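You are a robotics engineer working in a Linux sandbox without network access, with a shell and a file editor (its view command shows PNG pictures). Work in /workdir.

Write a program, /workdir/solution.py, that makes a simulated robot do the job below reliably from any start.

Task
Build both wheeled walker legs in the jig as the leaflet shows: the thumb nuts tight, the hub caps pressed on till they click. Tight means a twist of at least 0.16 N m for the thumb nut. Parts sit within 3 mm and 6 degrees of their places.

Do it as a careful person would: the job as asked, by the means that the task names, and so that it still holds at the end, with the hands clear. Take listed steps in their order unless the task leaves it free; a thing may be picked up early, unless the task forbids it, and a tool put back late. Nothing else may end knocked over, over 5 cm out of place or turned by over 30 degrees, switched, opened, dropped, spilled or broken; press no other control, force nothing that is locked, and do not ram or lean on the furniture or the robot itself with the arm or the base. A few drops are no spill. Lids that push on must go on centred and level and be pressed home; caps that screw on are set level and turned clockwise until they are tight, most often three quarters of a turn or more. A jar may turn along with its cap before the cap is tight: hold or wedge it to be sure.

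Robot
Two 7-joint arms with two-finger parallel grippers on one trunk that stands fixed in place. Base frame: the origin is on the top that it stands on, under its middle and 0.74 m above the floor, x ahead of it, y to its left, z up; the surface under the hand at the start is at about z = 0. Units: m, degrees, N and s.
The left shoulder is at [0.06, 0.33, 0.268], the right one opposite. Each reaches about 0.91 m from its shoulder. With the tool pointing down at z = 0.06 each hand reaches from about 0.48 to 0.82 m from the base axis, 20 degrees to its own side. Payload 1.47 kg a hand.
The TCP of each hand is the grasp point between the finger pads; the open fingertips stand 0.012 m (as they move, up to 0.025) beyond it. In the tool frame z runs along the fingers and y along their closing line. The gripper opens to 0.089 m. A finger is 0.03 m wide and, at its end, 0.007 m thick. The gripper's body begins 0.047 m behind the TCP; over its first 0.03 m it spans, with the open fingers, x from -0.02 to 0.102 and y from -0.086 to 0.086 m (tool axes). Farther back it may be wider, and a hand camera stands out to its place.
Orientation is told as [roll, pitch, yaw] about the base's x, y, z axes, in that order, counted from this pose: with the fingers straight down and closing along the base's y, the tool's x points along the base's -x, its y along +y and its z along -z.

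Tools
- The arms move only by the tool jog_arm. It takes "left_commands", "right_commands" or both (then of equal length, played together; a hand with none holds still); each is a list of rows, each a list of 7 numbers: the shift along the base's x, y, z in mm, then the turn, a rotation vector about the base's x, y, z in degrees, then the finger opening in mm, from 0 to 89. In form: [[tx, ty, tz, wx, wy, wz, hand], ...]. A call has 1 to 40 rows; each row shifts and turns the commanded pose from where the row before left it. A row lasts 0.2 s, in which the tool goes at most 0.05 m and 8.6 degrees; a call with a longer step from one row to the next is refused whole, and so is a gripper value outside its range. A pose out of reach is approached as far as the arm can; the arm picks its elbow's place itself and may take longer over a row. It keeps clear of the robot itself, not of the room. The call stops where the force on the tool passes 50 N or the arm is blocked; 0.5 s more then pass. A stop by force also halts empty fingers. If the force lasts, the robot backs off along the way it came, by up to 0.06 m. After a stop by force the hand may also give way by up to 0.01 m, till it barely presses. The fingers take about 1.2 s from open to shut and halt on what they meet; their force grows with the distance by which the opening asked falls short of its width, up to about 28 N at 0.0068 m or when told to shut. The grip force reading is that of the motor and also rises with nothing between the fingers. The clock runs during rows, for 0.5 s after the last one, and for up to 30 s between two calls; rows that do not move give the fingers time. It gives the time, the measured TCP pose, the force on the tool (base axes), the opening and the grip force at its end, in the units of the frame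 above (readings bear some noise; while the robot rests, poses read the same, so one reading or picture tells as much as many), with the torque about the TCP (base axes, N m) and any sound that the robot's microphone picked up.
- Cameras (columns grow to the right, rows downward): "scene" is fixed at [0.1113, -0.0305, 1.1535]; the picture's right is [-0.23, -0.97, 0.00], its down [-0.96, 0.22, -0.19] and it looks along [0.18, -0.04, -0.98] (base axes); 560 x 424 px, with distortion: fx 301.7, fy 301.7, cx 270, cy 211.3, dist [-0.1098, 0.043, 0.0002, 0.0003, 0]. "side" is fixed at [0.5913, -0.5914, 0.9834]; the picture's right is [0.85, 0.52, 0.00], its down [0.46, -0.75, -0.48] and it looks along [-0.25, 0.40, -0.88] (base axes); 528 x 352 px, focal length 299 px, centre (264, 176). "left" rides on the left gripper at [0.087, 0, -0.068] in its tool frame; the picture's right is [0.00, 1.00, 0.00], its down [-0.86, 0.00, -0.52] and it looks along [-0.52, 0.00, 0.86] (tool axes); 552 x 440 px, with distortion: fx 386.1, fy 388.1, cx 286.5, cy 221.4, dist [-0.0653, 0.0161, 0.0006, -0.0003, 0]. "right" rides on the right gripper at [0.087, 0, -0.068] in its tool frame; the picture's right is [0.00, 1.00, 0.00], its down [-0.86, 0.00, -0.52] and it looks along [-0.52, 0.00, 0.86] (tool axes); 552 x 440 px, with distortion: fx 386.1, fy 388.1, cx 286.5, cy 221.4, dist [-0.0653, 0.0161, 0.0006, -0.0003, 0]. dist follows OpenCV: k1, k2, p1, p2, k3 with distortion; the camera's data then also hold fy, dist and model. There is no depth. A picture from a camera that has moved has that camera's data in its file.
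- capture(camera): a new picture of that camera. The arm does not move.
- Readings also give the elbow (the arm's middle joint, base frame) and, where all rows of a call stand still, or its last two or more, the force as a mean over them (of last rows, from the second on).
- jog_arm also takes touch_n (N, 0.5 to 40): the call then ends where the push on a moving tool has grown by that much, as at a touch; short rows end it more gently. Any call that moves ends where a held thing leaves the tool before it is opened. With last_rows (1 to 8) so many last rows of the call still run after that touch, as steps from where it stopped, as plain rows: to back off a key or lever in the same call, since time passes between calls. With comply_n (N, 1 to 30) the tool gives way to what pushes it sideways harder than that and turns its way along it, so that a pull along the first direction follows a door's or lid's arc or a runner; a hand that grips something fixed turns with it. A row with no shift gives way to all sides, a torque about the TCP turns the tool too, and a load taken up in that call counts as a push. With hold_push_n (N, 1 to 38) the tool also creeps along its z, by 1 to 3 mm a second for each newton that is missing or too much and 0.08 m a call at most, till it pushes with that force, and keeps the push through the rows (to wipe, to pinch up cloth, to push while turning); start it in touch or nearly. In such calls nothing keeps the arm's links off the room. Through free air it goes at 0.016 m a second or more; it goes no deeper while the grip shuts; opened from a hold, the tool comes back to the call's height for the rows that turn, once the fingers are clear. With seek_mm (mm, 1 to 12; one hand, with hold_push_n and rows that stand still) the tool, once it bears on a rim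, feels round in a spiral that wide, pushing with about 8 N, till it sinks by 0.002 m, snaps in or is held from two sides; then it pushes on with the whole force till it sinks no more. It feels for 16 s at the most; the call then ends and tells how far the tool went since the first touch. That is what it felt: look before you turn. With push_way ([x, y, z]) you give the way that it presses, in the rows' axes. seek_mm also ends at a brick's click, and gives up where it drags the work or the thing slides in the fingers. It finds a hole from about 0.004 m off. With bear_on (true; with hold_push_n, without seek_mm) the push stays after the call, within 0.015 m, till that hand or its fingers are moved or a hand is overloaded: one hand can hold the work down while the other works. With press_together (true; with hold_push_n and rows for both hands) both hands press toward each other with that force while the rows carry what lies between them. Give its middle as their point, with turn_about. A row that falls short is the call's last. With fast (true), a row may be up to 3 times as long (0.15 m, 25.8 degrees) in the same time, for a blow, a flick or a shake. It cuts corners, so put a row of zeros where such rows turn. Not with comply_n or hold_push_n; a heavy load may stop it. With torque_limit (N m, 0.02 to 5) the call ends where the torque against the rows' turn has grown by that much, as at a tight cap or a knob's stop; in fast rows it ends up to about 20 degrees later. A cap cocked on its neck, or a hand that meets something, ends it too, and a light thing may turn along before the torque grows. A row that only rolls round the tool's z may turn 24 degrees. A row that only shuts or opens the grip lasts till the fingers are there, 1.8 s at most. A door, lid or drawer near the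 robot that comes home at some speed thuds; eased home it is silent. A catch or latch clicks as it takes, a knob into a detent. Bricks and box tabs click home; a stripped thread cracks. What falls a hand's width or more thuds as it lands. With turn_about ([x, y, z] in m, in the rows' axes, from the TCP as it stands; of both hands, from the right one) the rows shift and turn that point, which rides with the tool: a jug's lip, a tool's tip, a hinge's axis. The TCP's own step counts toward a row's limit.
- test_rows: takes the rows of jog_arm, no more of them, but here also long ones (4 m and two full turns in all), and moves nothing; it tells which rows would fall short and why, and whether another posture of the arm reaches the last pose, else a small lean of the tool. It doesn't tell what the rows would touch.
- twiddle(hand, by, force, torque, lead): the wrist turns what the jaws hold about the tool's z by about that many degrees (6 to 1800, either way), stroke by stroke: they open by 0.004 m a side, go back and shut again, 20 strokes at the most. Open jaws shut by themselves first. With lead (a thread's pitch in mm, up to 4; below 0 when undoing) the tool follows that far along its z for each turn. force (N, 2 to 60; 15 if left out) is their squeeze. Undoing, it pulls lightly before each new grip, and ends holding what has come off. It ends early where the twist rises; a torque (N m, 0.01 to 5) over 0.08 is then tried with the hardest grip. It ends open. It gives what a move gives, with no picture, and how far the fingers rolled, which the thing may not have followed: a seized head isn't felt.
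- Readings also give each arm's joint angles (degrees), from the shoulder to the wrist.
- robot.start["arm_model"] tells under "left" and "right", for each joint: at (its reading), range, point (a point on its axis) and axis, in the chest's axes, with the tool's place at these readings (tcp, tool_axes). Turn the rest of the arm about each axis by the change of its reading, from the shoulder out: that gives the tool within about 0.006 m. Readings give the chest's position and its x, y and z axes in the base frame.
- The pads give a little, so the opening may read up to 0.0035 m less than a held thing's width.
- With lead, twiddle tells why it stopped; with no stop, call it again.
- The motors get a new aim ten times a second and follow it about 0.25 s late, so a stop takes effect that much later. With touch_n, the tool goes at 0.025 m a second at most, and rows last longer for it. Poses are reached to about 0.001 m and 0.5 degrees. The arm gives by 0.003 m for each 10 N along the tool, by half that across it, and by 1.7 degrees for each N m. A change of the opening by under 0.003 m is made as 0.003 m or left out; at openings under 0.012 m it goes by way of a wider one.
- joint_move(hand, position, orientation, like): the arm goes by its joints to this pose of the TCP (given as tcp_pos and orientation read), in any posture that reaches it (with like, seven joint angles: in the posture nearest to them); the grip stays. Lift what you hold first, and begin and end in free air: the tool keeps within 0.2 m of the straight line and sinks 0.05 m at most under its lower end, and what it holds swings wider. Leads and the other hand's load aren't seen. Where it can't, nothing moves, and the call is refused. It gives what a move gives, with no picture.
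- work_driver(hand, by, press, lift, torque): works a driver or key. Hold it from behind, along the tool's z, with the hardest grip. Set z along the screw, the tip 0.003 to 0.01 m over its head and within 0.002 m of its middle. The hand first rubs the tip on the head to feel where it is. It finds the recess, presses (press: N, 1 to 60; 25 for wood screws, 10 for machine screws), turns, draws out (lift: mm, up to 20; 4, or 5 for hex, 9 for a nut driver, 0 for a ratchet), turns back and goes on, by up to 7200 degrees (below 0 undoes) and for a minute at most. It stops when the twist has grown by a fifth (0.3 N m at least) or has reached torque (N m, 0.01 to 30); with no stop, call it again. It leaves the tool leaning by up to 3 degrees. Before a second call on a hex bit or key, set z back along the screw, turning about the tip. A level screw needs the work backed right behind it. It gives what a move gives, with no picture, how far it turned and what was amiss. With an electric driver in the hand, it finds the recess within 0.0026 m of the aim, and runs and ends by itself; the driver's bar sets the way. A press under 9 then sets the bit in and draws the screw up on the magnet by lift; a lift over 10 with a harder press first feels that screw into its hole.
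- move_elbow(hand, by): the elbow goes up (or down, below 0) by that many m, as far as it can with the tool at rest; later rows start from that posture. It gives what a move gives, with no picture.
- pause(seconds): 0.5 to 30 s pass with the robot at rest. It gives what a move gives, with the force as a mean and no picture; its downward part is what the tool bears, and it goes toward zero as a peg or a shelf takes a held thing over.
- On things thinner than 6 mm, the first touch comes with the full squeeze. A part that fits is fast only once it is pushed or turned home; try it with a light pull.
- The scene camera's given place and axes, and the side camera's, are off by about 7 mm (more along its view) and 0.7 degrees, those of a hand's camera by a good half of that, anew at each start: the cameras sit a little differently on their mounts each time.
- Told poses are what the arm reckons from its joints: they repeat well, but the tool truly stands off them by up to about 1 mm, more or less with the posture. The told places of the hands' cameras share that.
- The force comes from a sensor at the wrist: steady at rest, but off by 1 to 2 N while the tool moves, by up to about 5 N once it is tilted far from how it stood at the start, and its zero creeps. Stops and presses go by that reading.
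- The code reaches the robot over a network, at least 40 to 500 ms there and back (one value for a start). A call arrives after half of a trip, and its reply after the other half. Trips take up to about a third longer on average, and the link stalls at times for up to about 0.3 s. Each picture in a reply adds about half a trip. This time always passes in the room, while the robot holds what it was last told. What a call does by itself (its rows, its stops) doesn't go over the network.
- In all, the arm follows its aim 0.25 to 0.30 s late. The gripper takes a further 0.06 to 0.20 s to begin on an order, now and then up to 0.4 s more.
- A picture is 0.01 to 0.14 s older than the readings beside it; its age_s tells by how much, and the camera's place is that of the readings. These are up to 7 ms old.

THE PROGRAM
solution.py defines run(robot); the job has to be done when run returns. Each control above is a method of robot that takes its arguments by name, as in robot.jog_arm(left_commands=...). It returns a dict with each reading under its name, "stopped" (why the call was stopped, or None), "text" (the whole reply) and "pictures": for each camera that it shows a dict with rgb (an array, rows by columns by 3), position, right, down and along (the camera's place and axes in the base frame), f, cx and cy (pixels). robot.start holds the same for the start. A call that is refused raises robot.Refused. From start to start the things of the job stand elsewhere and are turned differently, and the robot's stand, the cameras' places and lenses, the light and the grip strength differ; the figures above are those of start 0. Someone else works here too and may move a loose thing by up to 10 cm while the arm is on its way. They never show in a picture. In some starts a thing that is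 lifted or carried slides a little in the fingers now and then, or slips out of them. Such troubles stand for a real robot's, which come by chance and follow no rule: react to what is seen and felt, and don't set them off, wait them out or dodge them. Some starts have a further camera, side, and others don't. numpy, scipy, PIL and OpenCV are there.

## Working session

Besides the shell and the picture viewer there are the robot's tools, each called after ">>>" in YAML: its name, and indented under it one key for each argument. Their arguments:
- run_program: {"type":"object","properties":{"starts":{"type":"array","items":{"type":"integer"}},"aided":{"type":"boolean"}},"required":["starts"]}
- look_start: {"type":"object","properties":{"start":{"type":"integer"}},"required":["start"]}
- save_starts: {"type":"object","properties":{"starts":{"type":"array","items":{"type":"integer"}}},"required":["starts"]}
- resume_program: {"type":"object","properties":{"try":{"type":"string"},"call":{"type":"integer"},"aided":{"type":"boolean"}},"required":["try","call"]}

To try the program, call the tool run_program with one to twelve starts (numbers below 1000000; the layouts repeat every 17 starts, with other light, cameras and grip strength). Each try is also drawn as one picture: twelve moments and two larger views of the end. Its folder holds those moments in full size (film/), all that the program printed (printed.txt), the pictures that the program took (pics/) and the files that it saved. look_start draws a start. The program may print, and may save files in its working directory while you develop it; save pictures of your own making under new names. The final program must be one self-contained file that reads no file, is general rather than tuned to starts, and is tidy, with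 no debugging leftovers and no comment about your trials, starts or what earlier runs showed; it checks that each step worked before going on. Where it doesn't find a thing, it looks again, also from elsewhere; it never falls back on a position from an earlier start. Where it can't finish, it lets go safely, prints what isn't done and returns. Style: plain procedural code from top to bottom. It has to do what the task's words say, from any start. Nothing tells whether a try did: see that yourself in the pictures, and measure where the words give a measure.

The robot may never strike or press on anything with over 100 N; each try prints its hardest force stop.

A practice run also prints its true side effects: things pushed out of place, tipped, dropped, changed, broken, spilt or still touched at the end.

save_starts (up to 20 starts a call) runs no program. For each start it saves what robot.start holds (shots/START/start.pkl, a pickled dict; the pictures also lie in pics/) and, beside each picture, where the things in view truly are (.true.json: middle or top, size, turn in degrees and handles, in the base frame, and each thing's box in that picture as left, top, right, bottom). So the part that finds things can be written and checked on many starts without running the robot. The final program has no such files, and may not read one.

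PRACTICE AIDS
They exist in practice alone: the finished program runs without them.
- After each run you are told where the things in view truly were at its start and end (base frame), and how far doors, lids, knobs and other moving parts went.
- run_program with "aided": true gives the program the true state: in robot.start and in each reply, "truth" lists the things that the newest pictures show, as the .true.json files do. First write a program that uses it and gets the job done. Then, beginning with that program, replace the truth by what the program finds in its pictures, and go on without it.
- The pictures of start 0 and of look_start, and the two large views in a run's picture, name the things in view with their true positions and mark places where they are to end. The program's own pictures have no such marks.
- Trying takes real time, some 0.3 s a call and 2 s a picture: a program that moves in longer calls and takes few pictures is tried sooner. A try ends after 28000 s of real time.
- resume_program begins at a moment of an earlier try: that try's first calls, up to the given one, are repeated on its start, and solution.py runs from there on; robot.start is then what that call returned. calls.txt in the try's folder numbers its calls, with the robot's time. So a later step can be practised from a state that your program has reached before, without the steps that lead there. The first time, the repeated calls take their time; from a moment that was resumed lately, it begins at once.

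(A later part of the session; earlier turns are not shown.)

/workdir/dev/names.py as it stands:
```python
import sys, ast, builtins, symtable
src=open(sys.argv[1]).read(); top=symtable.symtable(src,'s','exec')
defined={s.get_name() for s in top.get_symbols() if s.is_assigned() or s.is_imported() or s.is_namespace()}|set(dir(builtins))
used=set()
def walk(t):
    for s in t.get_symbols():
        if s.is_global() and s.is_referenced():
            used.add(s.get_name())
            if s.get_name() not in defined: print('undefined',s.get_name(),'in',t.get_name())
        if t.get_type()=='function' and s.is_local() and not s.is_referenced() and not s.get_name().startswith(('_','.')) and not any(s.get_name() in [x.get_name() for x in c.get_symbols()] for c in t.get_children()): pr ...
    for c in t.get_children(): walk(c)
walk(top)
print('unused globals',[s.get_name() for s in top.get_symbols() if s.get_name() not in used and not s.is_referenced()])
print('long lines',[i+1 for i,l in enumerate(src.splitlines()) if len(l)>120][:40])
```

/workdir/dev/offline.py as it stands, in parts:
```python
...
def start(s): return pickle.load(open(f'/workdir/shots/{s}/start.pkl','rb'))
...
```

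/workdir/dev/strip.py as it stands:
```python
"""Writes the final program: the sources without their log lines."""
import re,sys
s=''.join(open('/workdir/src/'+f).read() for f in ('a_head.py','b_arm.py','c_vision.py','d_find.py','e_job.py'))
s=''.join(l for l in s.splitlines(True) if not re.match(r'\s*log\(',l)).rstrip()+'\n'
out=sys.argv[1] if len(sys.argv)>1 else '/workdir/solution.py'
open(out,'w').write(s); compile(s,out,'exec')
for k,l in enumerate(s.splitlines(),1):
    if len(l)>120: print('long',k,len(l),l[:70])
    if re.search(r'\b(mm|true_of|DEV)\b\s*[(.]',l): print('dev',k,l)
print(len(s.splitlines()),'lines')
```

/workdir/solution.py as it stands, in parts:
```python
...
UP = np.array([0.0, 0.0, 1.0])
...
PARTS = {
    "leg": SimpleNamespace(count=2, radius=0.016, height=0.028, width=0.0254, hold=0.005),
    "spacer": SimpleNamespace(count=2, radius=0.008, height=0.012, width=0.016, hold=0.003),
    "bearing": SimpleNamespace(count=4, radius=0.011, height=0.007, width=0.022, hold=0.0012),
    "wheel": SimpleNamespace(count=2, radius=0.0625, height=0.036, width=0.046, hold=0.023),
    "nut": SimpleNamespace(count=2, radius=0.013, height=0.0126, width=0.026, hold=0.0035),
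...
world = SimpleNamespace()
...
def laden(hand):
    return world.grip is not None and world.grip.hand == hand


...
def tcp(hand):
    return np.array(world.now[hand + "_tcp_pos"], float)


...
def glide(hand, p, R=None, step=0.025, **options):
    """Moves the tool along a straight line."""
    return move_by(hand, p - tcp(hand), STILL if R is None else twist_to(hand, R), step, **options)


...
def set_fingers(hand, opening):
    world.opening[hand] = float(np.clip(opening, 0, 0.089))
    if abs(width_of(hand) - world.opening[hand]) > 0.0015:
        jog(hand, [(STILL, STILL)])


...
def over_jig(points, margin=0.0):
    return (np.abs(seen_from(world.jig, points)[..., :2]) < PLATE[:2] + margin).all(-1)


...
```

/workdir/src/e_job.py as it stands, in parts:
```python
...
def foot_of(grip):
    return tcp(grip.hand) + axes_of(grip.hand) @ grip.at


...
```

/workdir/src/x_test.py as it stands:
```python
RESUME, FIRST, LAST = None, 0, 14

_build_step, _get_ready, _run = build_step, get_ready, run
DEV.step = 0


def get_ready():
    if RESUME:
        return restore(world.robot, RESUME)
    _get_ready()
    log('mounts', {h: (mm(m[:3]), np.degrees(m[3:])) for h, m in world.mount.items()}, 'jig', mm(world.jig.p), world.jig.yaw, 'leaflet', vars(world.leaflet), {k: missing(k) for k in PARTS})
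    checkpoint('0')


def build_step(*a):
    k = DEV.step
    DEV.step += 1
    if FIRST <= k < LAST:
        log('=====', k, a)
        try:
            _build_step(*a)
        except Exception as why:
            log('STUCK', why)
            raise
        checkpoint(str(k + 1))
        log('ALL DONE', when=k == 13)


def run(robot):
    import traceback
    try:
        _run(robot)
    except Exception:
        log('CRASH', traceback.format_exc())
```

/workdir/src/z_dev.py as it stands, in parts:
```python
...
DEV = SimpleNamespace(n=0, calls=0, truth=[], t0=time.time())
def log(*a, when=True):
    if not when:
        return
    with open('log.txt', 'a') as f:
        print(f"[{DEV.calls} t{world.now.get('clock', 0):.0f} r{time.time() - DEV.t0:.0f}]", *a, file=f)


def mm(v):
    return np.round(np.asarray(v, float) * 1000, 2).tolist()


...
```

```bash
cd /workdir; cat > src/x_drop.py <<'EOF'


# practice only: let go early once per step, to exercise the recovery
_over_axle, _lower = over_axle, lower
DEV.early = set()


def early(height):
    key = tuple(np.round(world.robot.start['pictures']['left']['position'], 3))
    mode = {(0.37, -0.083, 0.341): (1, 0.0), (0.376, 0.01, 0.33): (0, 0.012)}.get(key)
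    if mode and DEV.step % 2 == mode[0] and DEV.step not in DEV.early:
        DEV.early.add(DEV.step)
        g = world.grip
        glide(g.hand, tcp(g.hand) + UP * mode[1] * height + UP * 1e-4)
        log('LET GO EARLY', mm(foot_of(g)))
        set_fingers(g.hand, PARTS[g.thing.kind].width + 0.012)


def over_axle(*a):
    r = _over_axle(*a)
    if r is not None:
        early(1)
    return r


def lower(hand, *a):
    if laden(hand) and world.grip.thing.kind == 'leg' and over_jig(tcp(hand)):
        early(0)
    return _lower(hand, *a)
EOF
./build.sh src/e_job.py src/z_dev.py src/x_test.py src/x_drop.py; python3 dev/strip.py /tmp/final.py; python3 dev/names.py /tmp/final.py | grep -v "unused local"; (timeout 500 python3 dev/fake.py 1 10 > /tmp/fake.out 2>&1; tail -5 /tmp/fake.out | cut -c1-200); ./build.sh src/e_job.py src/z_dev.py src/x_test.py src/x_drop.py; tail -3 solution.py
```

```text
1739 lines
unused globals ['run']
long lines []
   bearing-0.07 take left bearing [0.315 0.471 0.02 ] tilt 0 cost 19.1 opening 0.034999999999999996
   wheel+0.07 take left cap [-0.002  0.232  0.   ] tilt 40 cost 6.9 opening 0.059
   wheel+0.07 put aside cap [239.0, -120.0, 0.0] foot [239.0, -120.0, -12.0]
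   wheel-0.07 take left wheel [0.121 0.452 0.   ] tilt 0 cost 16.3 opening 0.059
   bearing-0.07 take right bearing [ 0.205 -0.373  0.02 ] tilt 0 cost 18.8 opening 0.034999999999999996
    if laden(hand) and world.grip.thing.kind == 'leg' and over_jig(tcp(hand)):
        early(0)
    return _lower(hand, *a)
```

```bash
cd /workdir; grep -i "built\|finished\|stuck\|error\|Trace" /tmp/fake.out | cut -c1-200; head -3 /tmp/fake.out | cut -c1-200
```

```text
--- 1 seed 0: done clock 835 cpu 27 mingap 0.031 flips 0

--- 10 seed 0: done clock 1002 cpu 38 mingap 0.008 flips 2
```

>>> run_program:
  starts: [129,135,145,137,139,153,157,158,161,162,164,169]
  aided: true

```text
start 129: the program ran to its end; ended at 1379 s after 756 calls; force stops 0; side effects: none; picture: runs/017_start129/film.png
truly, at the start (base frame, m): walker leg middle [0.23, -0.085, 0.045], turned -90.0 degrees; spacer middle [0.316, 0.355, 0.026], turned -89.0 degrees; ball bearing middle [0.315, 0.413, 0.024], turned -89.0 degrees; walker wheel middle [0.454, 0.465, 0.018], turned 104.0 degrees; ball bearing middle [0.315, 0.471, 0.024], turned -89.0 degrees; walker leg middle [0.229, -0.146, 0.045], turned -92.0 degrees; spacer middle [0.261, -0.272, 0.026], turned -119.0 degrees; ball bearing middle [0.233, -0.322, 0.024], turned -119.0 degrees; walker wheel middle [0.121, 0.452, 0.018], turned -180.0 degrees; ball bearing middle [0.205, -0.373, 0.024], turned -119.0 degrees; thumb nut middle [0.267, 0.274, 0.006], turned 43.0 degrees; hub cap middle [-0.002, 0.232, 0.013], turned -74.0 degrees; thumb nut middle [0.347, -0.037, 0.006], turned -135.0 degrees; hub cap middle [0.049, -0.124, 0.013], turned -112.0 degrees; walker leaflet middle [0.508, 0.08, 0.133], turned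 -87.0 degrees; right parts board middle [0.233, -0.322, 0.013], turned -119.0 degrees
truly, at the end (base frame, m): walker leg middle [0.24, 0.162, 0.057], turned -90.0 degrees; ball bearing middle [0.126, 0.162, 0.055], turned -36.0 degrees; walker wheel middle [0.125, 0.162, 0.071], turned 154.0 degrees; ball bearing middle [0.125, 0.162, 0.087], turned -21.0 degrees; walker leg middle [0.241, 0.018, 0.057], turned -90.0 degrees; walker wheel middle [0.126, 0.018, 0.071], turned -111.0 degrees; thumb nut middle [0.126, 0.018, 0.097], turned 162.0 degrees; hub cap middle [0.125, 0.162, 0.096], turned 47.0 degrees; hub cap middle [0.126, 0.018, 0.096], turned -92.0 degrees; walker leaflet middle [0.508, 0.08, 0.133], turned -87.0 degrees; right parts board middle [0.233, -0.322, 0.013], turned -119.0 degrees
Both walker legs are built.

start 135: the program ran to its end; ended at 394 s after 203 calls; force stops 0; side effects: none; picture: runs/017_start135/film.png
truly, at the start (base frame, m): walker leg middle [0.394, -0.223, 0.045], turned -90.0 degrees; spacer middle [0.416, 0.315, 0.026], turned -84.0 degrees; ball bearing middle [0.41, 0.373, 0.024], turned -84.0 degrees; walker wheel middle [0.25, 0.386, 0.018], turned -44.0 degrees; ball bearing middle [0.404, 0.431, 0.024], turned -84.0 degrees; walker leg middle [0.568, -0.411, 0.045], turned 173.0 degrees; spacer middle [0.458, -0.426, 0.026], turned -111.0 degrees; ball bearing middle [0.437, -0.48, 0.024], turned -111.0 degrees; walker wheel middle [0.452, 0.159, 0.018], turned -89.0 degrees; ball bearing middle [0.416, -0.534, 0.024], turned -111.0 degrees; thumb nut middle [0.243, 0.099, 0.006], turned 163.0 degrees; hub cap middle [0.528, 0.317, 0.013], turned -122.0 degrees; thumb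 nut middle [0.311, -0.365, 0.006], turned 81.0 degrees; hub cap middle [0.286, -0.492, 0.013], turned -16.0 degrees; walker leaflet middle [0.661, -0.033, 0.133], turned -86.0 degrees; right parts board middle [0.437, -0.48, 0.013], turned -111.0 degrees
truly, at the end (base frame, m): walker leg middle [0.39, 0.012, 0.057], turned -90.0 degrees; spacer middle [0.416, 0.315, 0.026], turned -84.0 degrees; ball bearing middle [0.41, 0.373, 0.024], turned -84.0 degrees; walker wheel middle [0.25, 0.386, 0.018], turned -44.0 degrees; ball bearing middle [0.404, 0.431, 0.024], turned -84.0 degrees; walker leg middle [0.391, -0.117, 0.058], turned -89.0 degrees; spacer middle [0.458, -0.426, 0.026], turned -111.0 degrees; ball bearing middle [0.437, -0.48, 0.024], turned -111.0 degrees; walker wheel middle [0.452, 0.159, 0.018], turned -89.0 degrees; ball bearing middle [0.416, -0.534, 0.024], turned -111.0 degrees; thumb nut middle [0.243, 0.099, 0.006], turned 163.0 degrees; hub cap middle [0.528, 0.317, 0.013], turned -122.0 degrees; thumb nut middle [0.311, -0.365, 0.006], turned 81.0 degrees; hub cap middle [0.286, -0.492, 0.013], turned -16.0 degrees; walker leaflet middle [0.661, -0.033, 0.133], turned -86.0 degrees; left parts board middle [0.41, 0.373, 0.013], turned -84.0 degrees
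Not finished: a leg has got away and cannot be found. Still to be fitted: right leg, left spacer, right spacer, left bearing, right bearing, left wheel, right wheel, left bearing, right bearing, left nut, right nut, left cap, right cap.

start 145: the program ran to its end; ended at 1513 s after 794 calls; force stops 0; side effects: none; picture: runs/017_start145/film.png
truly, at the start (base frame, m): walker leg middle [0.305, -0.166, 0.045], turned -96.0 degrees; spacer middle [0.391, 0.331, 0.026], turned -98.0 degrees; ball bearing middle [0.399, 0.388, 0.024], turned -98.0 degrees; walker wheel middle [0.211, 0.404, 0.018], turned -16.0 degrees; ball bearing middle [0.407, 0.446, 0.024], turned -98.0 degrees; walker leg middle [0.31, -0.255, 0.045], turned -86.0 degrees; spacer middle [0.354, -0.337, 0.026], turned -73.0 degrees; ball bearing middle [0.371, -0.392, 0.024], turned -73.0 degrees; walker wheel middle [0.42, 0.205, 0.018], turned -90.0 degrees; ball bearing middle [0.388, -0.448, 0.024], turned -73.0 degrees; thumb nut middle [0.218, 0.145, 0.006], turned -40.0 degrees; hub cap middle [0.524, 0.415, 0.013], turned -148.0 degrees; thumb nut middle [0.259, -0.327, 0.006], turned 38.0 degrees; hub cap middle [0.503, -0.246, 0.013], turned 164.0 degrees; walker leaflet middle [0.626, 0.031, 0.133], turned -92.0 degrees; right parts board middle [0.371, -0.392, 0.013], turned -73.0 degrees
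truly, at the end (base frame, m): walker leg middle [0.339, 0.061, 0.057], turned -90.0 degrees; spacer middle [0.226, -0.081, 0.046], turned -109.0 degrees; ball bearing middle [0.225, 0.061, 0.055], turned -156.0 degrees; walker wheel middle [0.226, -0.082, 0.071], turned 117.0 degrees; ball bearing middle [0.224, 0.061, 0.087], turned 161.0 degrees; walker leg middle [0.341, -0.082, 0.057], turned -90.0 degrees; spacer middle [0.224, 0.061, 0.046], turned -84.0 degrees; ball bearing middle [0.226, -0.082, 0.055], turned -57.0 degrees; walker wheel middle [0.225, 0.061, 0.071], turned -79.0 degrees; ball bearing middle [0.226, -0.081, 0.086], turned -46.0 degrees; thumb nut middle [0.226, -0.081, 0.097], turned 94.0 degrees; hub cap middle [0.225, 0.061, 0.096], turned 132.0 degrees; thumb nut middle [0.224, 0.061, 0.097], turned -85.0 degrees; hub cap middle [0.226, -0.082, 0.096], turned -146.0 degrees; left parts board middle [0.399, 0.388, 0.013], turned -98.0 degrees; walker leaflet middle [0.626, 0.031, 0.133], turned -92.0 degrees
Both walker legs are built.

start 137: the program ran to its end; ended at 186 s after 109 calls; force stops 0; side effects: none; picture: runs/017_start137/film.png
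truly, at the start (base frame, m): walker leg middle [0.397, -0.22, 0.045], turned -88.0 degrees; spacer middle [0.443, 0.304, 0.026], turned -90.0 degrees; ball bearing middle [0.444, 0.362, 0.024], turned -90.0 degrees; walker wheel middle [0.206, 0.231, 0.018], turned -154.0 degrees; ball bearing middle [0.444, 0.42, 0.024], turned -90.0 degrees; walker leg middle [0.423, -0.298, 0.045], turned -87.0 degrees; spacer middle [0.435, -0.371, 0.026], turned -94.0 degrees; ball bearing middle [0.431, -0.429, 0.024], turned -94.0 degrees; walker wheel middle [0.398, 0.141, 0.018], turned -117.0 degrees; ball bearing middle [0.426, -0.487, 0.024], turned -94.0 degrees; thumb nut middle [0.217, 0.089, 0.006], turned 112.0 degrees; hub cap middle [0.677, 0.299, 0.013], turned 150.0 degrees; hub cap middle [0.548, -0.374, 0.013], turned -5.0 degrees; right parts board middle [0.431, -0.429, 0.013], turned -94.0 degrees; walker leaflet middle [0.679, -0.06, 0.133], turned -90.0 degrees
truly, at the end (base frame, m): walker leg middle [0.39, 0.012, 0.057], turned -90.0 degrees; spacer middle [0.443, 0.304, 0.026], turned -90.0 degrees; ball bearing middle [0.444, 0.362, 0.024], turned -90.0 degrees; walker wheel middle [0.206, 0.231, 0.018], turned -154.0 degrees; ball bearing middle [0.444, 0.42, 0.024], turned -90.0 degrees; walker leg middle [0.423, -0.298, 0.045], turned -87.0 degrees; spacer middle [0.435, -0.371, 0.026], turned -94.0 degrees; ball bearing middle [0.431, -0.429, 0.024], turned -94.0 degrees; walker wheel middle [0.398, 0.141, 0.018], turned -117.0 degrees; ball bearing middle [0.426, -0.487, 0.024], turned -94.0 degrees; thumb nut middle [0.217, 0.089, 0.006], turned 112.0 degrees; hub cap middle [0.677, 0.299, 0.013], turned 150.0 degrees; thumb nut middle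 [0.271, -0.474, 0.006], turned -174.0 degrees; hub cap middle [0.548, -0.374, 0.013], turned -5.0 degrees; walker leaflet middle [0.679, -0.06, 0.133], turned -90.0 degrees; left parts board middle [0.444, 0.362, 0.013], turned -90.0 degrees
Not finished: neither hand can bring a leg to its place. Still to be fitted: left leg, right leg, left spacer, right spacer, left bearing, right bearing, left wheel, right wheel, left bearing, right bearing, left nut, right nut, left cap, right cap.

start 139: the program ran to its end; ended at 662 s after 384 calls; force stops 0; side effects: none; picture: runs/017_start139/film.png
truly, at the start (base frame, m): walker leg middle [0.327, -0.177, 0.045], turned -90.0 degrees; spacer middle [0.432, 0.364, 0.026], turned -82.0 degrees; ball bearing middle [0.423, 0.421, 0.024], turned -82.0 degrees; walker wheel middle [0.251, 0.447, 0.018], turned 19.0 degrees; ball bearing middle [0.415, 0.479, 0.024], turned -82.0 degrees; walker leg middle [0.297, -0.373, 0.045], turned 172.0 degrees; spacer middle [0.412, -0.259, 0.026], turned -92.0 degrees; ball bearing middle [0.41, -0.317, 0.024], turned -92.0 degrees; walker wheel middle [0.405, 0.188, 0.018], turned -66.0 degrees; ball bearing middle [0.408, -0.375, 0.024], turned -92.0 degrees; thumb nut middle [0.542, 0.294, 0.006], turned 91.0 degrees; hub cap middle [0.593, 0.369, 0.013], turned 17.0 degrees; thumb nut middle [0.6, -0.315, 0.006], turned -30.0 degrees; hub cap middle [0.195, -0.359, 0.013], turned -148.0 degrees; walker leaflet middle [0.608, 0.002, 0.133], turned -88.0 degrees; right parts board middle [0.41, -0.317, 0.013], turned -92.0 degrees
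truly, at the end (base frame, m): walker leg middle [0.339, 0.061, 0.057], turned -90.0 degrees; spacer middle [0.224, -0.082, 0.046], turned -23.0 degrees; ball bearing middle [0.224, 0.061, 0.055], turned -155.0 degrees; walker wheel middle [0.251, 0.447, 0.018], turned 19.0 degrees; ball bearing middle [0.415, 0.479, 0.024], turned -82.0 degrees; walker leg middle [0.339, -0.082, 0.057], turned -90.0 degrees; spacer middle [0.224, 0.061, 0.046], turned 31.0 degrees; ball bearing middle [0.224, -0.083, 0.102], turned 15.0 degrees; walker wheel middle [0.405, 0.188, 0.018], turned -66.0 degrees; ball bearing middle [0.408, -0.375, 0.024], turned -92.0 degrees; thumb nut middle [0.542, 0.294, 0.006], turned 91.0 degrees; hub cap middle [0.593, 0.369, 0.013], turned 17.0 degrees; thumb nut middle [0.6, -0.315, 0.006], turned -30.0 degrees; hub cap middle [0.195, -0.359, 0.013], turned -148.0 degrees
Not finished: a bearing has got away and cannot be found. Still to be fitted: right bearing, left wheel, right wheel, left bearing, right bearing, left nut, right nut, left cap, right cap.

start 153: the program ran to its end; ended at 1191 s after 644 calls; force stops 0; side effects: none; picture: runs/017_start153/film.png
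truly, at the start (base frame, m): walker leg middle [0.386, -0.331, 0.045], turned -98.0 degrees; spacer middle [0.441, 0.179, 0.026], turned -95.0 degrees; ball bearing middle [0.446, 0.237, 0.024], turned -95.0 degrees; walker wheel middle [0.127, 0.144, 0.018], turned 109.0 degrees; ball bearing middle [0.45, 0.295, 0.024], turned -95.0 degrees; walker leg middle [0.31, -0.399, 0.045], turned -90.0 degrees; spacer middle [0.585, -0.465, 0.026], turned -120.0 degrees; ball bearing middle [0.556, -0.515, 0.024], turned -120.0 degrees; walker wheel middle [0.412, 0.06, 0.018], turned -83.0 degrees; ball bearing middle [0.527, -0.565, 0.024], turned -120.0 degrees; thumb nut middle [0.348, 0.183, 0.006], turned 147.0 degrees; hub cap middle [0.539, 0.198, 0.013], turned 164.0 degrees; thumb nut middle [0.268, -0.575, 0.006], turned 3.0 degrees; hub cap middle [0.276, -0.489, 0.013], turned -62.0 degrees; right parts board middle [0.556, -0.515, 0.013], turned -120.0 degrees; walker leaflet middle [0.679, -0.16, 0.133], turned -90.0 degrees
truly, at the end (base frame, m): walker leg middle [0.39, -0.088, 0.057], turned -90.0 degrees; walker wheel middle [0.276, -0.233, 0.071], turned 49.0 degrees; walker leg middle [0.391, -0.233, 0.057], turned -90.0 degrees; walker wheel middle [0.276, -0.087, 0.071], turned -91.0 degrees; hub cap middle [0.276, -0.233, 0.096], turned 33.0 degrees; thumb nut middle [0.276, -0.233, 0.097], turned 47.0 degrees; hub cap middle [0.276, -0.087, 0.096], turned -31.0 degrees; right parts board middle [0.556, -0.515, 0.013], turned -120.0 degrees; walker leaflet middle [0.679, -0.16, 0.133], turned -90.0 degrees
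Both walker legs are built.

start 157: the program ran to its end; ended at 1234 s after 673 calls; force stops 0; side effects: none; picture: runs/017_start157/film.png
truly, at the start (base frame, m): walker leg middle [0.341, -0.316, 0.045], turned -81.0 degrees; spacer middle [0.362, 0.227, 0.026], turned -72.0 degrees; ball bearing middle [0.344, 0.282, 0.024], turned -72.0 degrees; walker wheel middle [0.128, 0.129, 0.018], turned 17.0 degrees; ball bearing middle [0.327, 0.337, 0.024], turned -72.0 degrees; walker leg middle [0.2, -0.556, 0.045], turned 152.0 degrees; spacer middle [0.335, -0.418, 0.026], turned -84.0 degrees; ball bearing middle [0.341, -0.476, 0.024], turned -84.0 degrees; walker wheel middle [0.405, 0.087, 0.018], turned -152.0 degrees; ball bearing middle [0.348, -0.534, 0.024], turned -84.0 degrees; thumb nut middle [0.282, 0.159, 0.006], turned -118.0 degrees; hub cap middle [0.562, 0.207, 0.013], turned 169.0 degrees; thumb nut middle [0.6, -0.442, 0.006], turned 7.0 degrees; hub cap middle [0.517, -0.562, 0.013], turned 70.0 degrees; right parts board middle [0.341, -0.476, 0.013], turned -84.0 degrees; walker leaflet middle [0.629, -0.11, 0.133], turned -90.0 degrees
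truly, at the end (base frame, m): walker leg middle [0.34, -0.039, 0.057], turned -90.0 degrees; ball bearing middle [0.225, -0.038, 0.055], turned -135.0 degrees; walker wheel middle [0.225, -0.182, 0.071], turned 27.0 degrees; ball bearing middle [0.225, -0.038, 0.086], turned 165.0 degrees; walker leg middle [0.34, -0.182, 0.057], turned -90.0 degrees; ball bearing middle [0.225, -0.182, 0.055], turned 75.0 degrees; walker wheel middle [0.225, -0.038, 0.071], turned 177.0 degrees; ball bearing middle [0.225, -0.182, 0.086], turned -5.0 degrees; thumb nut middle [0.225, -0.038, 0.097], turned -101.0 degrees; hub cap middle [0.225, -0.038, 0.096], turned 120.0 degrees; thumb nut middle [0.225, -0.182, 0.097], turned -39.0 degrees; hub cap middle [0.225, -0.182, 0.096], turned 101.0 degrees; left parts board middle [0.344, 0.282, 0.013], turned -72.0 degrees; walker leaflet middle [0.629, -0.11, 0.133], turned -90.0 degrees; right parts board middle [0.341, -0.476, 0.013], turned -84.0 degrees
Both walker legs are built.

start 158: the program ran to its end; ended at 1215 s after 731 calls; force stops 0; side effects: none; picture: runs/017_start158/film.png
truly, at the start (base frame, m): walker leg middle [0.495, -0.435, 0.045], turned -162.0 degrees; spacer middle [0.54, 0.347, 0.026], turned -54.0 degrees; ball bearing middle [0.506, 0.394, 0.024], turned -54.0 degrees; walker wheel middle [0.227, 0.452, 0.018], turned 116.0 degrees; ball bearing middle [0.472, 0.44, 0.024], turned -54.0 degrees; walker leg middle [0.241, -0.18, 0.045], turned -122.0 degrees; spacer middle [0.314, -0.368, 0.026], turned -90.0 degrees; ball bearing middle [0.314, -0.426, 0.024], turned -90.0 degrees; walker wheel middle [0.057, 0.174, 0.018], turned -169.0 degrees; ball bearing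 middle [0.313, -0.484, 0.024], turned -90.0 degrees; thumb nut middle [0.171, -0.032, 0.006], turned 163.0 degrees; hub cap middle [0.372, 0.176, 0.013], turned 149.0 degrees; thumb nut middle [0.236, -0.3, 0.006], turned 151.0 degrees; hub cap middle [0.214, -0.376, 0.013], turned -78.0 degrees; walker leaflet middle [0.615, -0.01, 0.133], turned -92.0 degrees; right parts board middle [0.314, -0.426, 0.013], turned -90.0 degrees
truly, at the end (base frame, m): walker leg middle [0.341, -0.082, 0.057], turned -90.0 degrees; walker wheel middle [0.226, -0.082, 0.071], turned 46.0 degrees; walker leg middle [0.341, 0.061, 0.057], turned -90.0 degrees; ball bearing middle [0.226, -0.081, 0.055], turned -15.0 degrees; walker wheel middle [0.226, 0.061, 0.071], turned 171.0 degrees; ball bearing middle [0.226, -0.081, 0.086], turned -43.0 degrees; thumb nut middle [0.226, 0.061, 0.097], turned 171.0 degrees; hub cap middle [0.226, 0.061, 0.096], turned -5.0 degrees; thumb nut middle [0.226, -0.082, 0.097], turned 69.0 degrees; hub cap middle [0.226, -0.082, 0.096], turned 123.0 degrees; left parts board middle [0.506, 0.394, 0.013], turned -54.0 degrees; walker leaflet middle [0.615, -0.01, 0.133], turned -92.0 degrees; right parts board middle [0.314, -0.426, 0.013], turned -90.0 degrees
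Both walker legs are built.

start 161: the program ran to its end; ended at 1282 s after 636 calls; force stops 0; side effects: none; picture: runs/017_start161/film.png
truly, at the start (base frame, m): walker leg middle [0.389, -0.209, 0.045], turned 87.0 degrees; spacer middle [0.476, 0.32, 0.026], turned -60.0 degrees; ball bearing middle [0.447, 0.37, 0.024], turned -60.0 degrees; walker wheel middle [0.235, 0.219, 0.018], turned 125.0 degrees; ball bearing middle [0.418, 0.42, 0.024], turned -60.0 degrees; walker leg middle [0.27, -0.417, 0.045], turned 176.0 degrees; spacer middle [0.454, -0.291, 0.026], turned -84.0 degrees; ball bearing middle [0.46, -0.348, 0.024], turned -84.0 degrees; walker wheel middle [0.48, 0.154, 0.018], turned -96.0 degrees; ball bearing middle [0.466, -0.406, 0.024], turned -84.0 degrees; thumb nut middle [0.356, 0.133, 0.006], turned 46.0 degrees; hub cap middle [0.623, 0.269, 0.013], turned 103.0 degrees; thumb nut middle [0.333, -0.398, 0.006], turned 85.0 degrees; hub cap middle [0.424, -0.481, 0.013], turned 14.0 degrees; walker leaflet middle [0.678, -0.078, 0.133], turned -89.0 degrees; right parts board middle [0.46, -0.348, 0.013], turned -84.0 degrees
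truly, at the end (base frame, m): walker leg middle [0.39, 0.011, 0.057], turned -90.0 degrees; ball bearing middle [0.276, 0.011, 0.055], turned -73.0 degrees; walker wheel middle [0.276, -0.133, 0.071], turned 72.0 degrees; ball bearing middle [0.276, -0.133, 0.087], turned -66.0 degrees; walker leg middle [0.391, -0.133, 0.057], turned -90.0 degrees; ball bearing middle [0.276, -0.133, 0.055], turned -37.0 degrees; walker wheel middle [0.276, 0.011, 0.071], turned -126.0 degrees; ball bearing middle [0.276, 0.011, 0.087], turned -24.0 degrees; hub cap middle [0.276, 0.011, 0.096], turned 63.0 degrees; thumb nut middle [0.276, -0.132, 0.097], turned -148.0 degrees; hub cap middle [0.276, -0.133, 0.096], turned 72.0 degrees; left parts board middle [0.447, 0.37, 0.013], turned -60.0 degrees; right parts board middle [0.46, -0.348, 0.013], turned -84.0 degrees; walker leaflet middle [0.678, -0.078, 0.133], turned -89.0 degrees
Both walker legs are built.

start 162: the program ran to its end; ended at 1387 s after 787 calls; force stops 0; side effects: none; picture: runs/017_start162/film.png
truly, at the start (base frame, m): walker leg middle [0.305, -0.166, 0.045], turned -96.0 degrees; spacer middle [0.391, 0.331, 0.026], turned -98.0 degrees; ball bearing middle [0.399, 0.388, 0.024], turned -98.0 degrees; walker wheel middle [0.211, 0.404, 0.018], turned -16.0 degrees; ball bearing middle [0.407, 0.446, 0.024], turned -98.0 degrees; walker leg middle [0.31, -0.255, 0.045], turned -86.0 degrees; spacer middle [0.354, -0.337, 0.026], turned -73.0 degrees; ball bearing middle [0.371, -0.392, 0.024], turned -73.0 degrees; walker wheel middle [0.42, 0.205, 0.018], turned -90.0 degrees; ball bearing middle [0.388, -0.448, 0.024], turned -73.0 degrees; thumb nut middle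 [0.218, 0.145, 0.006], turned -40.0 degrees; hub cap middle [0.524, 0.415, 0.013], turned -148.0 degrees; thumb nut middle [0.259, -0.327, 0.006], turned 38.0 degrees; hub cap middle [0.503, -0.246, 0.013], turned 164.0 degrees; walker leaflet middle [0.626, 0.031, 0.133], turned -92.0 degrees; right parts board middle [0.371, -0.392, 0.013], turned -73.0 degrees
truly, at the end (base frame, m): walker leg middle [0.341, 0.061, 0.057], turned -90.0 degrees; ball bearing middle [0.226, 0.062, 0.055], turned -87.0 degrees; walker wheel middle [0.225, -0.082, 0.071], turned 104.0 degrees; ball bearing middle [0.226, 0.062, 0.086], turned 132.0 degrees; walker leg middle [0.34, -0.082, 0.057], turned -90.0 degrees; ball bearing middle [0.225, -0.081, 0.055], turned -23.0 degrees; walker wheel middle [0.226, 0.062, 0.071], turned -80.0 degrees; ball bearing middle [0.225, -0.082, 0.087], turned -10.0 degrees; thumb nut middle [0.225, -0.081, 0.097], turned -113.0 degrees; hub cap middle [0.227, 0.062, 0.096], turned 142.0 degrees; thumb nut middle [0.226, 0.062, 0.097], turned 76.0 degrees; hub cap middle [0.167, -0.35, 0.023], turned -9.0 degrees; walker leaflet middle [0.626, 0.031, 0.133], turned -92.0 degrees; right parts board middle [0.371, -0.392, 0.013], turned -73.0 degrees
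Not finished: a cap cannot be found. Still to be fitted: right cap.

start 164: the program ran to its end; ended at 1345 s after 655 calls; force stops 0; side effects: none; picture: runs/017_start164/film.png
truly, at the start (base frame, m): walker leg middle [0.176, -0.157, 0.045], turned 78.0 degrees; spacer middle [0.4, 0.297, 0.026], turned -95.0 degrees; ball bearing middle [0.405, 0.355, 0.024], turned -95.0 degrees; walker wheel middle [0.214, 0.426, 0.018], turned -143.0 degrees; ball bearing middle [0.409, 0.412, 0.024], turned -95.0 degrees; walker leg middle [0.265, -0.246, 0.045], turned -95.0 degrees; spacer middle [0.331, -0.369, 0.026], turned -99.0 degrees; ball bearing middle [0.322, -0.426, 0.024], turned -99.0 degrees; walker wheel middle [0.415, 0.164, 0.018], turned -141.0 degrees; ball bearing middle [0.313, -0.484, 0.024], turned -99.0 degrees; thumb nut middle [0.569, 0.276, 0.006], turned 9.0 degrees; hub cap middle [0.174, 0.158, 0.013], turned 136.0 degrees; thumb nut middle [0.458, -0.239, 0.006], turned 81.0 degrees; hub cap middle [0.469, -0.494, 0.013], turned 119.0 degrees; walker leaflet middle [0.624, -0.065, 0.133], turned -92.0 degrees; right parts board middle [0.322, -0.426, 0.013], turned -99.0 degrees
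truly, at the end (base frame, m): walker leg middle [0.341, 0.062, 0.057], turned -90.0 degrees; spacer middle [0.226, 0.062, 0.046], turned -144.0 degrees; ball bearing middle [0.226, 0.062, 0.055], turned -176.0 degrees; walker wheel middle [0.225, -0.081, 0.071], turned -28.0 degrees; ball bearing middle [0.226, 0.062, 0.086], turned -166.0 degrees; walker leg middle [0.339, -0.082, 0.057], turned -90.0 degrees; spacer middle [0.224, -0.081, 0.046], turned 6.0 degrees; ball bearing middle [0.225, -0.081, 0.055], turned -48.0 degrees; walker wheel middle [0.226, 0.062, 0.071], turned 179.0 degrees; ball bearing middle [0.225, -0.081, 0.086], turned 7.0 degrees; thumb nut middle [0.226, 0.062, 0.097], turned -64.0 degrees; hub cap middle [0.225, -0.081, 0.096], turned 101.0 degrees; thumb nut middle [0.224, -0.081, 0.097], turned 34.0 degrees; hub cap middle [0.226, 0.062, 0.096], turned -157.0 degrees; left parts board middle [0.405, 0.355, 0.013], turned -95.0 degrees; walker leaflet middle [0.624, -0.065, 0.133], turned -92.0 degrees
Both walker legs are built.

start 169: the program ran to its end; ended at 1212 s after 719 calls; force stops 0; side effects: none; picture: runs/017_start169/film.png
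truly, at the start (base frame, m): walker leg middle [0.394, -0.223, 0.045], turned -90.0 degrees; spacer middle [0.417, 0.315, 0.026], turned -84.0 degrees; ball bearing middle [0.41, 0.373, 0.024], turned -84.0 degrees; walker wheel middle [0.25, 0.386, 0.018], turned -44.0 degrees; walker leg middle [0.567, -0.411, 0.045], turned 173.0 degrees; spacer middle [0.457, -0.426, 0.026], turned -111.0 degrees; ball bearing middle [0.436, -0.48, 0.024], turned -111.0 degrees; walker wheel middle [0.452, 0.159, 0.018], turned -89.0 degrees; ball bearing middle [0.415, -0.534, 0.024], turned -111.0 degrees; thumb nut middle [0.243, 0.099, 0.006], turned 163.0 degrees; thumb nut middle [0.311, -0.366, 0.006], turned 81.0 degrees; hub cap middle [0.286, -0.492, 0.013], turned -16.0 degrees; walker leaflet middle [0.661, -0.034, 0.133], turned -86.0 degrees; right parts board middle [0.436, -0.48, 0.013], turned -111.0 degrees
truly, at the end (base frame, m): walker leg middle [0.391, 0.011, 0.057], turned -90.0 degrees; walker wheel middle [0.275, -0.131, 0.071], turned 3.0 degrees; walker leg middle [0.39, -0.132, 0.057], turned -90.0 degrees; walker wheel middle [0.276, 0.01, 0.071], turned -70.0 degrees; hub cap middle [0.276, 0.01, 0.096], turned -176.0 degrees; hub cap middle [0.275, -0.131, 0.096], turned 53.0 degrees; left parts board middle [0.41, 0.373, 0.013], turned -84.0 degrees; walker leaflet middle [0.661, -0.034, 0.133], turned -86.0 degrees
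Both walker legs are built.
```

```bash
cd /workdir; grep -n "=====" runs/017_start135/log.txt; awk '/===== 1 /,0' runs/017_start135/log.txt | cut -c1-230 | head -50
```

```text
5:[125 t247 r530] ===== 0 ('leg', 0.012, 0.072)
13:[152 t297 r603] ===== 1 ('leg', 0.012, -0.072)
[152 t297 r603] ===== 1 ('leg', 0.012, -0.072)
[158 t309 r619] leg right high [567.12, -411.95, -0.0] 263.38 low [0.31, 0.09, 0.0] m1.00 s0.80 both [0.21, 0.02, 0.15] m1.00 true [0.568, -0.411] z[0.0, 0.09] tilt 0 yaw 173.0
[163 t316 r629] gripped 0.0248 18.2 at [10.01, 0.0, 30.02] seen [0.76, 0.16, -0.1] 0.84
[166 t324 r641]     SOUND ['heard: thud']
[166 t324 r641]     jog_arm stopped: stopped in row 4 (right hand): the held thing left the tool; the commanded pose is now the {'heard': 'thud'}
[166 t324 r641] DROPPED [379.2, -132.6, 93.1]
[171 t330 r650] landed? [0.26, 4.22, 0.0] m0.65 s0.80 true [0.391, -0.117] z[0.011, 0.104] tilt 35 yaw -89.0
[202 t391 r741] STUCK a leg has got away and cannot be found
```

```bash
cd /workdir; echo 162; awk '/===== 12 /,0' runs/017_start162/log.txt | cut -c1-230 | grep -v "   press" | head -40; echo 137; awk '/===== 0 /,0' runs/017_start137/log.txt | cut -c1-230 | head -30; echo 139; awk '/===== 1 /,0' runs/017_start139/log.txt | cut -c1-200 | grep -v "   press\|wrung" | head -70
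```

```text
162
[643 t1130 r2345] ===== 12 ('cap', 0.083, 0.072)
[649 t1141 r2359] cap left high [523.79, 415.48, -0.0] -0.0 low [0.1, 0.39, -0.0] m0.82 s1.00 both [-0.42, 0.44, -0.86] m0.91 true [0.524, 0.415] z[0.0, 0.026] tilt 0 yaw -148.0
[654 t1148 r2369] gripped 0.0452 19.6 at [-0.41, -0.0, 31.26] seen [0.27, -0.07, 0.0] 1.0
[660 t1162 r2397]    held [-0.04, -0.04, 0.0] 1.0
[660 t1162 r2397] axle [0.93, -1.4, -1.96] m0.85 s1.00 [226.14, 61.3, 13.96]
[663 t1165 r2403]    approach [-0.0, 0.08, 0.54] [-0.1  0.4  0. ]
[664 t1169 r2409] entered [0.22, 0.23, 90.94] [ 0.3  0.4 -0.1]
[665 t1171 r2416] let go [0.4, -0.32, 3.74] [0.2 0.8 0. ]
[675 t1186 r2457]     SOUND ['heard: snap']
[675 t1186 r2457]     jog_arm stopped:  {'heard': 'snap'}
[676 t1188 r2464] pressed -0.7 snap
[680 t1191 r2471] cap in place? [0.7, 0.72, -0.0] 0.0 m0.99 s1.00 true [0.227, 0.062] z[0.083, 0.109] tilt 0 yaw 142.0
[680 t1191 r2471] CHECKPOINT 13
[680 t1191 r2471] ===== 13 ('cap', 0.083, -0.072)
[686 t1201 r2486] cap right high [503.21, -245.52, -0.0] -0.0 low [0.23, 0.09, -0.0] m0.88 s1.00 both [0.22, 0.3, -0.35] m0.92 true [0.503, -0.246] z[0.0, 0.026] tilt 0 yaw 164.0
[691 t1209 r2499] gripped 0.0452 22.3 at [0.47, 0.0, 31.96] seen [-0.28, -0.08, -0.0] 1.0
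[694 t1216 r2511]     SOUND ['heard: thud']
[694 t1216 r2511]     joint_move stopped: stopped (right hand): the held thing left the tool; the commanded pose is now the measured {'heard': 'thud'}
[694 t1216 r2511] DROPPED [306.5, -91.4, 191.1]
[698 t1220 r2517] landed? [3.38, -0.44, 0.0] m0.41 s0.80 true [0.227, 0.062] z[0.083, 0.109] tilt 0 yaw 142.0
[702 t1227 r2533] REFUSED right [  53.  -41.  -11.  141.   -8.   80. -104.] [  12.  -69.  -56.  160.  -16.   99. -115.]
[704 t1231 r2535] REFUSED right [  32.  -55.  -34.  150.  -12.   89. -110.] [  12.  -69.  -56.  160.  -16.   99. -115.]
[706 t1232 r2536] REFUSED right [  22.  -62.  -45.  155.  -14.   94. -112.] [  12.  -69.  -56.  160.  -16.   99. -115.]
[707 t1232 r2536] REFUSED right [  22.  -62.  -45.  155.  -14.   94. -112.] [  12.  -69.  -56.  160.  -16.   99. -115.]
[708 t1232 r2536] REFUSED right [  22.  -62.  -45.  155.  -14.   94. -112.] [  12.  -69.  -56.  160.  -16.   99. -115.]
[708 t1232 r2536] no way
[712 t1243 r2555] moved None
[737 t1312 r2688] OFF right [144. -83. -31.  84. -85. 149. 100.] [124.5 -65.9 -51.8  86.  -62.8 126.7  92.1] None
[747 t1327 r2717] REFUSED right [-17. -84. -15. 134. -19. 128. 137.] [ -46. -107.  -11.  148.  -15.  137.  125.]
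[749 t1328 r2719] REFUSED right [-32. -95. -13. 141. -17. 133. 131.] [ -46. -107.  -11.  148.  -15.  137.  125.]
[750 t1328 r2719] REFUSED right [-32. -95. -13. 141. -17. 133. 131.] [ -39. -101.  -12.  145.  -16.  135.  128.]
[751 t1328 r2719] REFUSED right [-33. -95. -13. 141. -17. 133. 129.] [ -46. -107.  -11.  148.  -15.  137.  125.]
[752 t1328 r2720] REFUSED right [-33. -95. -13. 141. -17. 133. 129.] [ -40. -101.  -12.  145.  -16.  135.  127.]
[753 t1328 r2720] REFUSED right [-33. -95. -13. 141. -17. 133. 129.] [ -46. -107.  -11.  148.  -15.  137.  125.]
[754 t1328 r2720] REFUSED right [-33. -95. -13. 141. -17. 133. 129.] [ -40. -101.  -12.  145.  -16.  135.  127.]
[787 t1387 r2804] STUCK a cap cannot be found
137
[84 t144 r374] ===== 0 ('leg', 0.012, 0.072)
[90 t159 r412] leg right high [397.01, -219.85, -0.0] 2.49 low [-0.16, -0.57, 0.0] m1.00 s0.80 both [-0.1, -0.5, 0.12] m0.85 true [0.397, -0.22] z[0.0, 0.09] tilt 0 yaw -88.0
[95 t166 r431] gripped 0.0249 27.6 at [9.73, 0.0, 30.1] seen [0.79, 0.01, -0.15] 0.87
[100 t174 r450]    held [0.27, -0.02, -0.22] 0.86 [ 0.    0.37 -0.  ]
[103 t177 r454] LET GO EARLY [390.04, 11.95, 30.16]
[104 t178 r456] DROPPED [379.8, 12.0, 60.1]
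[108 t183 r462] landed? [-0.17, -0.01, -0.0] m1.00 s0.80 true [0.39, 0.012] z[0.012, 0.102] tilt 0 yaw -90.0
[108 t183 r463] STUCK neither hand can bring a leg to its place
139
[109 t197 r475] ===== 1 ('leg', 0.012, -0.072)
[115 t209 r492] leg right high [296.86, -372.86, -0.0] 261.88 low [-0.35, -0.04, 0.0] m1.00 s0.80 both [-0.29, -0.07, 0.08] m0.99 true [0.297, -0.373] z[0.0, 0.09] tilt 0 yaw 172.0
[120 t217 r501] gripped 0.0247 27.3 at [10.16, -0.0, 29.7] seen [0.4, 0.18, -0.08] 0.94
[125 t227 r516]    held [0.16, 0.07, -0.08] 0.96 [ 0.   0.5 -0. ]
[128 t231 r521] LET GO EARLY [339.56, -82.4, 29.96]
[129 t232 r523] DROPPED [329.4, -82.4, 59.7]
[133 t237 r529] landed? [-0.44, 0.51, -0.0] m1.00 s0.80 true [0.339, -0.082] z[0.012, 0.102] tilt 0 yaw -90.0
[141 t254 r558] leg left high [339.06, -81.91, 12.0] 0.28 low [0.82, -0.2, -0.0] m1.00 s0.80 both [0.55, -0.23, -0.59] m0.80 true [0.339, -0.082] z[0.012, 0.102] tilt 0 yaw -90.0
[146 t262 r571] gripped 0.0247 27.3 at [9.87, -0.0, 30.71] seen [0.19, -0.13, -0.13] 1.0
[151 t269 r589]    held [0.1, -0.06, -0.12] 1.0 [-0.   -0.03 -0.  ]
[154 t277 r600] leg down [0.36, 0.27, 0.02] [ 0.4 -0.1 -2.1] [0.04, 0.07, 0.01] [0.1, 0.0, 180.0]
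[157 t280 r605]    released [0.55, 0.22, -0.26] -0.05 1.0 true [0.34, -0.082] z[0.012, 0.102] tilt 0 yaw -90.0
[161 t284 r613] leg in place? [0.05, -0.17, -0.0] 0.29 m0.91 s0.80 true [0.34, -0.082] z[0.012, 0.102] tilt 0 yaw -90.0
[161 t284 r613] CHECKPOINT 2
[161 t284 r613] ===== 2 ('spacer', 0.04, 0.072)
[162 t289 r620] OFF left [ 44.  -2. -26. 116.  -1.  65. -62.] [ 18.8  -1.5  -0.7 116.5  -0.1  64.9 -62.7] None
[169 t301 r635] spacer right high [411.24, -258.47, 20.0] -0.0 low [0.09, -0.08, 0.0] m0.87 s1.00 both [0.09, -0.38, 0.47] m0.96 true [0.412, -0.259] z[0.02, 0.032] tilt 0 yaw -92.0
[174 t307 r643] gripped 0.0151 20.3 at [0.02, 0.0, 27.43] seen [0.26, 0.08, -0.0] 0.72
[182 t318 r665]    held [-0.06, 0.06, 0.0] 0.78
[182 t318 r665] axle [0.29, 0.15, -0.07] m0.86 s1.00 [224.29, 62.33, 12.07]
[185 t321 r670]    approach [0.06, -0.17, -0.63] [-0.2  0.4  0.4]
[186 t325 r675] entered [0.15, -0.12, 91.07] [ 0.1 -0.1 -0.9]
[188 t331 r686] let go [-0.24, -0.57, 0.47] [ 0.4  0.1 -0.3]
[193 t336 r693] spacer in place? [-1.25, -0.54, 0.0] -0.0 m0.72 s1.00 true [0.224, 0.062] z[0.04, 0.052] tilt 0 yaw -1.0
[193 t336 r693] CHECKPOINT 3
[193 t336 r693] ===== 3 ('spacer', 0.04, -0.072)
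[199 t349 r711] spacer left high [431.71, 363.56, 20.0] -0.0 low [0.18, 0.36, 0.0] m0.93 s1.00 both [0.56, -0.35, 0.99] m0.93 true [0.432, 0.364] z[0.02, 0.032] tilt 0 yaw -82.0
[204 t355 r724] gripped 0.0161 22.4 at [-0.23, 0.0, 28.01] seen [0.44, -0.15, 0.0] 0.8
[213 t368 r750]    held [0.01, 0.09, -0.0] 0.79
[213 t368 r750] axle [-0.19, 1.02, 0.41] m0.78 s1.00 [224.75, -82.17, 11.59]
[216 t373 r756]    approach [-0.24, 0.5, -0.31] [-0.2 -0.2  0. ]
[217 t374 r759] LET GO EARLY [223.96, -82.18, 118.79]
[218 t376 r760] DROPPED [224.2, -82.2, 146.8]
[222 t380 r765] landed? [-0.21, 1.37, 0.0] m0.74 s1.00 true [0.225, -0.082] z[0.04, 0.052] tilt 0 yaw 150.0
[228 t391 r781] spacer left high [224.48, -82.03, 40.0] 0.01 low [0.22, -0.02, 0.0] m0.53 s1.00 both [-0.36, -0.57, 1.07] m0.60 true [0.225, -0.082] z[0.04, 0.052] tilt 0 yaw 150.0
[233 t398 r789] gripped 0.0151 17.2 at [-0.12, 0.0, 28.03] seen [-2.24, 0.59, -0.0] 0.33
[241 t408 r812]    held [2.64, -0.7, 0.0] 0.76
[248 t427 r851] put aside spacer [279.49, -220.43, 0.0] foot [279.64, -220.51, 1.27]
[257 t445 r875] spacer left high [279.52, -220.75, 0.0] 40.0 low [0.02, 0.12, 0.0] m0.90 s1.00 both [-0.49, -0.24, 0.79] m0.95 true [0.28, -0.22] z[0.0, 0.012] tilt 0 yaw -172.0
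[262 t451 r885] gripped 0.0161 19.3 at [0.21, 0.0, 28.21] seen [0.32, 0.02, -0.0] 0.79
[270 t464 r905]    held [0.1, -0.07, 0.0] 0.65
[270 t464 r905] axle [0.18, -0.93, 0.03] m0.78 s1.00 [224.73, -82.26, 11.97]
[273 t468 r910]    approach [-0.16, -0.25, 0.19] [ 0.   0.3 -0. ]
[274 t472 r915] entered [0.19, -0.35, 93.29] [ 0.1 -0.4 -0.5]
[276 t477 r924] let go [0.24, -0.65, 0.89] [ 0.2 -0.2  0. ]
[281 t483 r932] spacer in place? [-1.08, -0.5, 0.0] -0.0 m0.74 s1.00 true [0.224, -0.083] z[0.04, 0.052] tilt 0 yaw -23.0
[281 t483 r932] CHECKPOINT 4
[281 t483 r932] ===== 4 ('bearing', 0.052, 0.072)
[287 t496 r953] bearing left high [423.6, 421.21, 20.0] -0.0 low [-0.2, 0.45, -0.0] m1.00 s1.00 both [-0.25, -0.07, -0.59] m0.95 true [0.423, 0.421] z[0.02, 0.027] tilt 0 yaw -82.0
[292 t503 r968] gripped 0.0216 27.4 at [0.3, 0.0, 26.19] seen [-0.21, -0.04, -0.0] 1.0
[300 t514 r990]    held [-0.03, 0.03, -0.0] 0.66
[300 t514 r990] axle [-0.14, 0.72, 0.34] m0.70 s1.00 [223.99, 61.75, 11.66]
[303 t517 r997]    approach [0.2, -1.4, 0.41] [-0.31  0.05 -0.  ]
[304 t520 r1003] entered [0.82, -0.66, 100.11] [ 0.  -0.3 -0.1]
[309 t545 r1072] let go [0.4, -0.8, -0.99] [0.8 1.2 9.4]
[318 t559 r1108] pressed -0.2 
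[322 t563 r1115] bearing in place? [0.05, -0.77, -0.0] 0.0 m0.74 s1.00 true [0.224, 0.061] z[0.052, 0.059] tilt 0 yaw -155.0
[322 t563 r1115] CHECKPOINT 5
[322 t563 r1115] ===== 5 ('bearing', 0.052, -0.072)
[328 t575 r1136] bearing right high [409.63, -316.3, 20.0] 0.0 low [-0.02, -0.22, 0.0] m1.00 s1.00 both [0.06, -0.03, -0.23] m1.00 true [0.41, -0.317] z[0.02, 0.027] tilt 0 yaw -92.0
[333 t582 r1147] gripped 0.0221 27.5 at [0.11, -0.0, 26.03] seen [0.01, 0.17, -0.0] 1.0
[342 t596 r1174]    held [0.06, -0.0, 0.0] 0.66
[342 t596 r1174] axle [-0.9, -0.39, 0.16] m0.83 s1.00 [223.74, -82.65, 11.84]
[345 t599 r1182]    approach [0.06, -0.25, -0.53] [ 0.05 -0.31 -0.  ]
[346 t600 r1183] LET GO EARLY [223.2, -83.33, 118.77]
[347 t602 r1185] DROPPED [223.2, -83.1, 144.6]
[351 t606 r1190] landed? [-0.16, -1.88, -0.0] m0.34 s1.00 true [0.224, -0.083] z[0.092, 0.111] tilt 24 yaw 15.0
[384 t662 r1279] STUCK a bearing has got away and cannot be found
```

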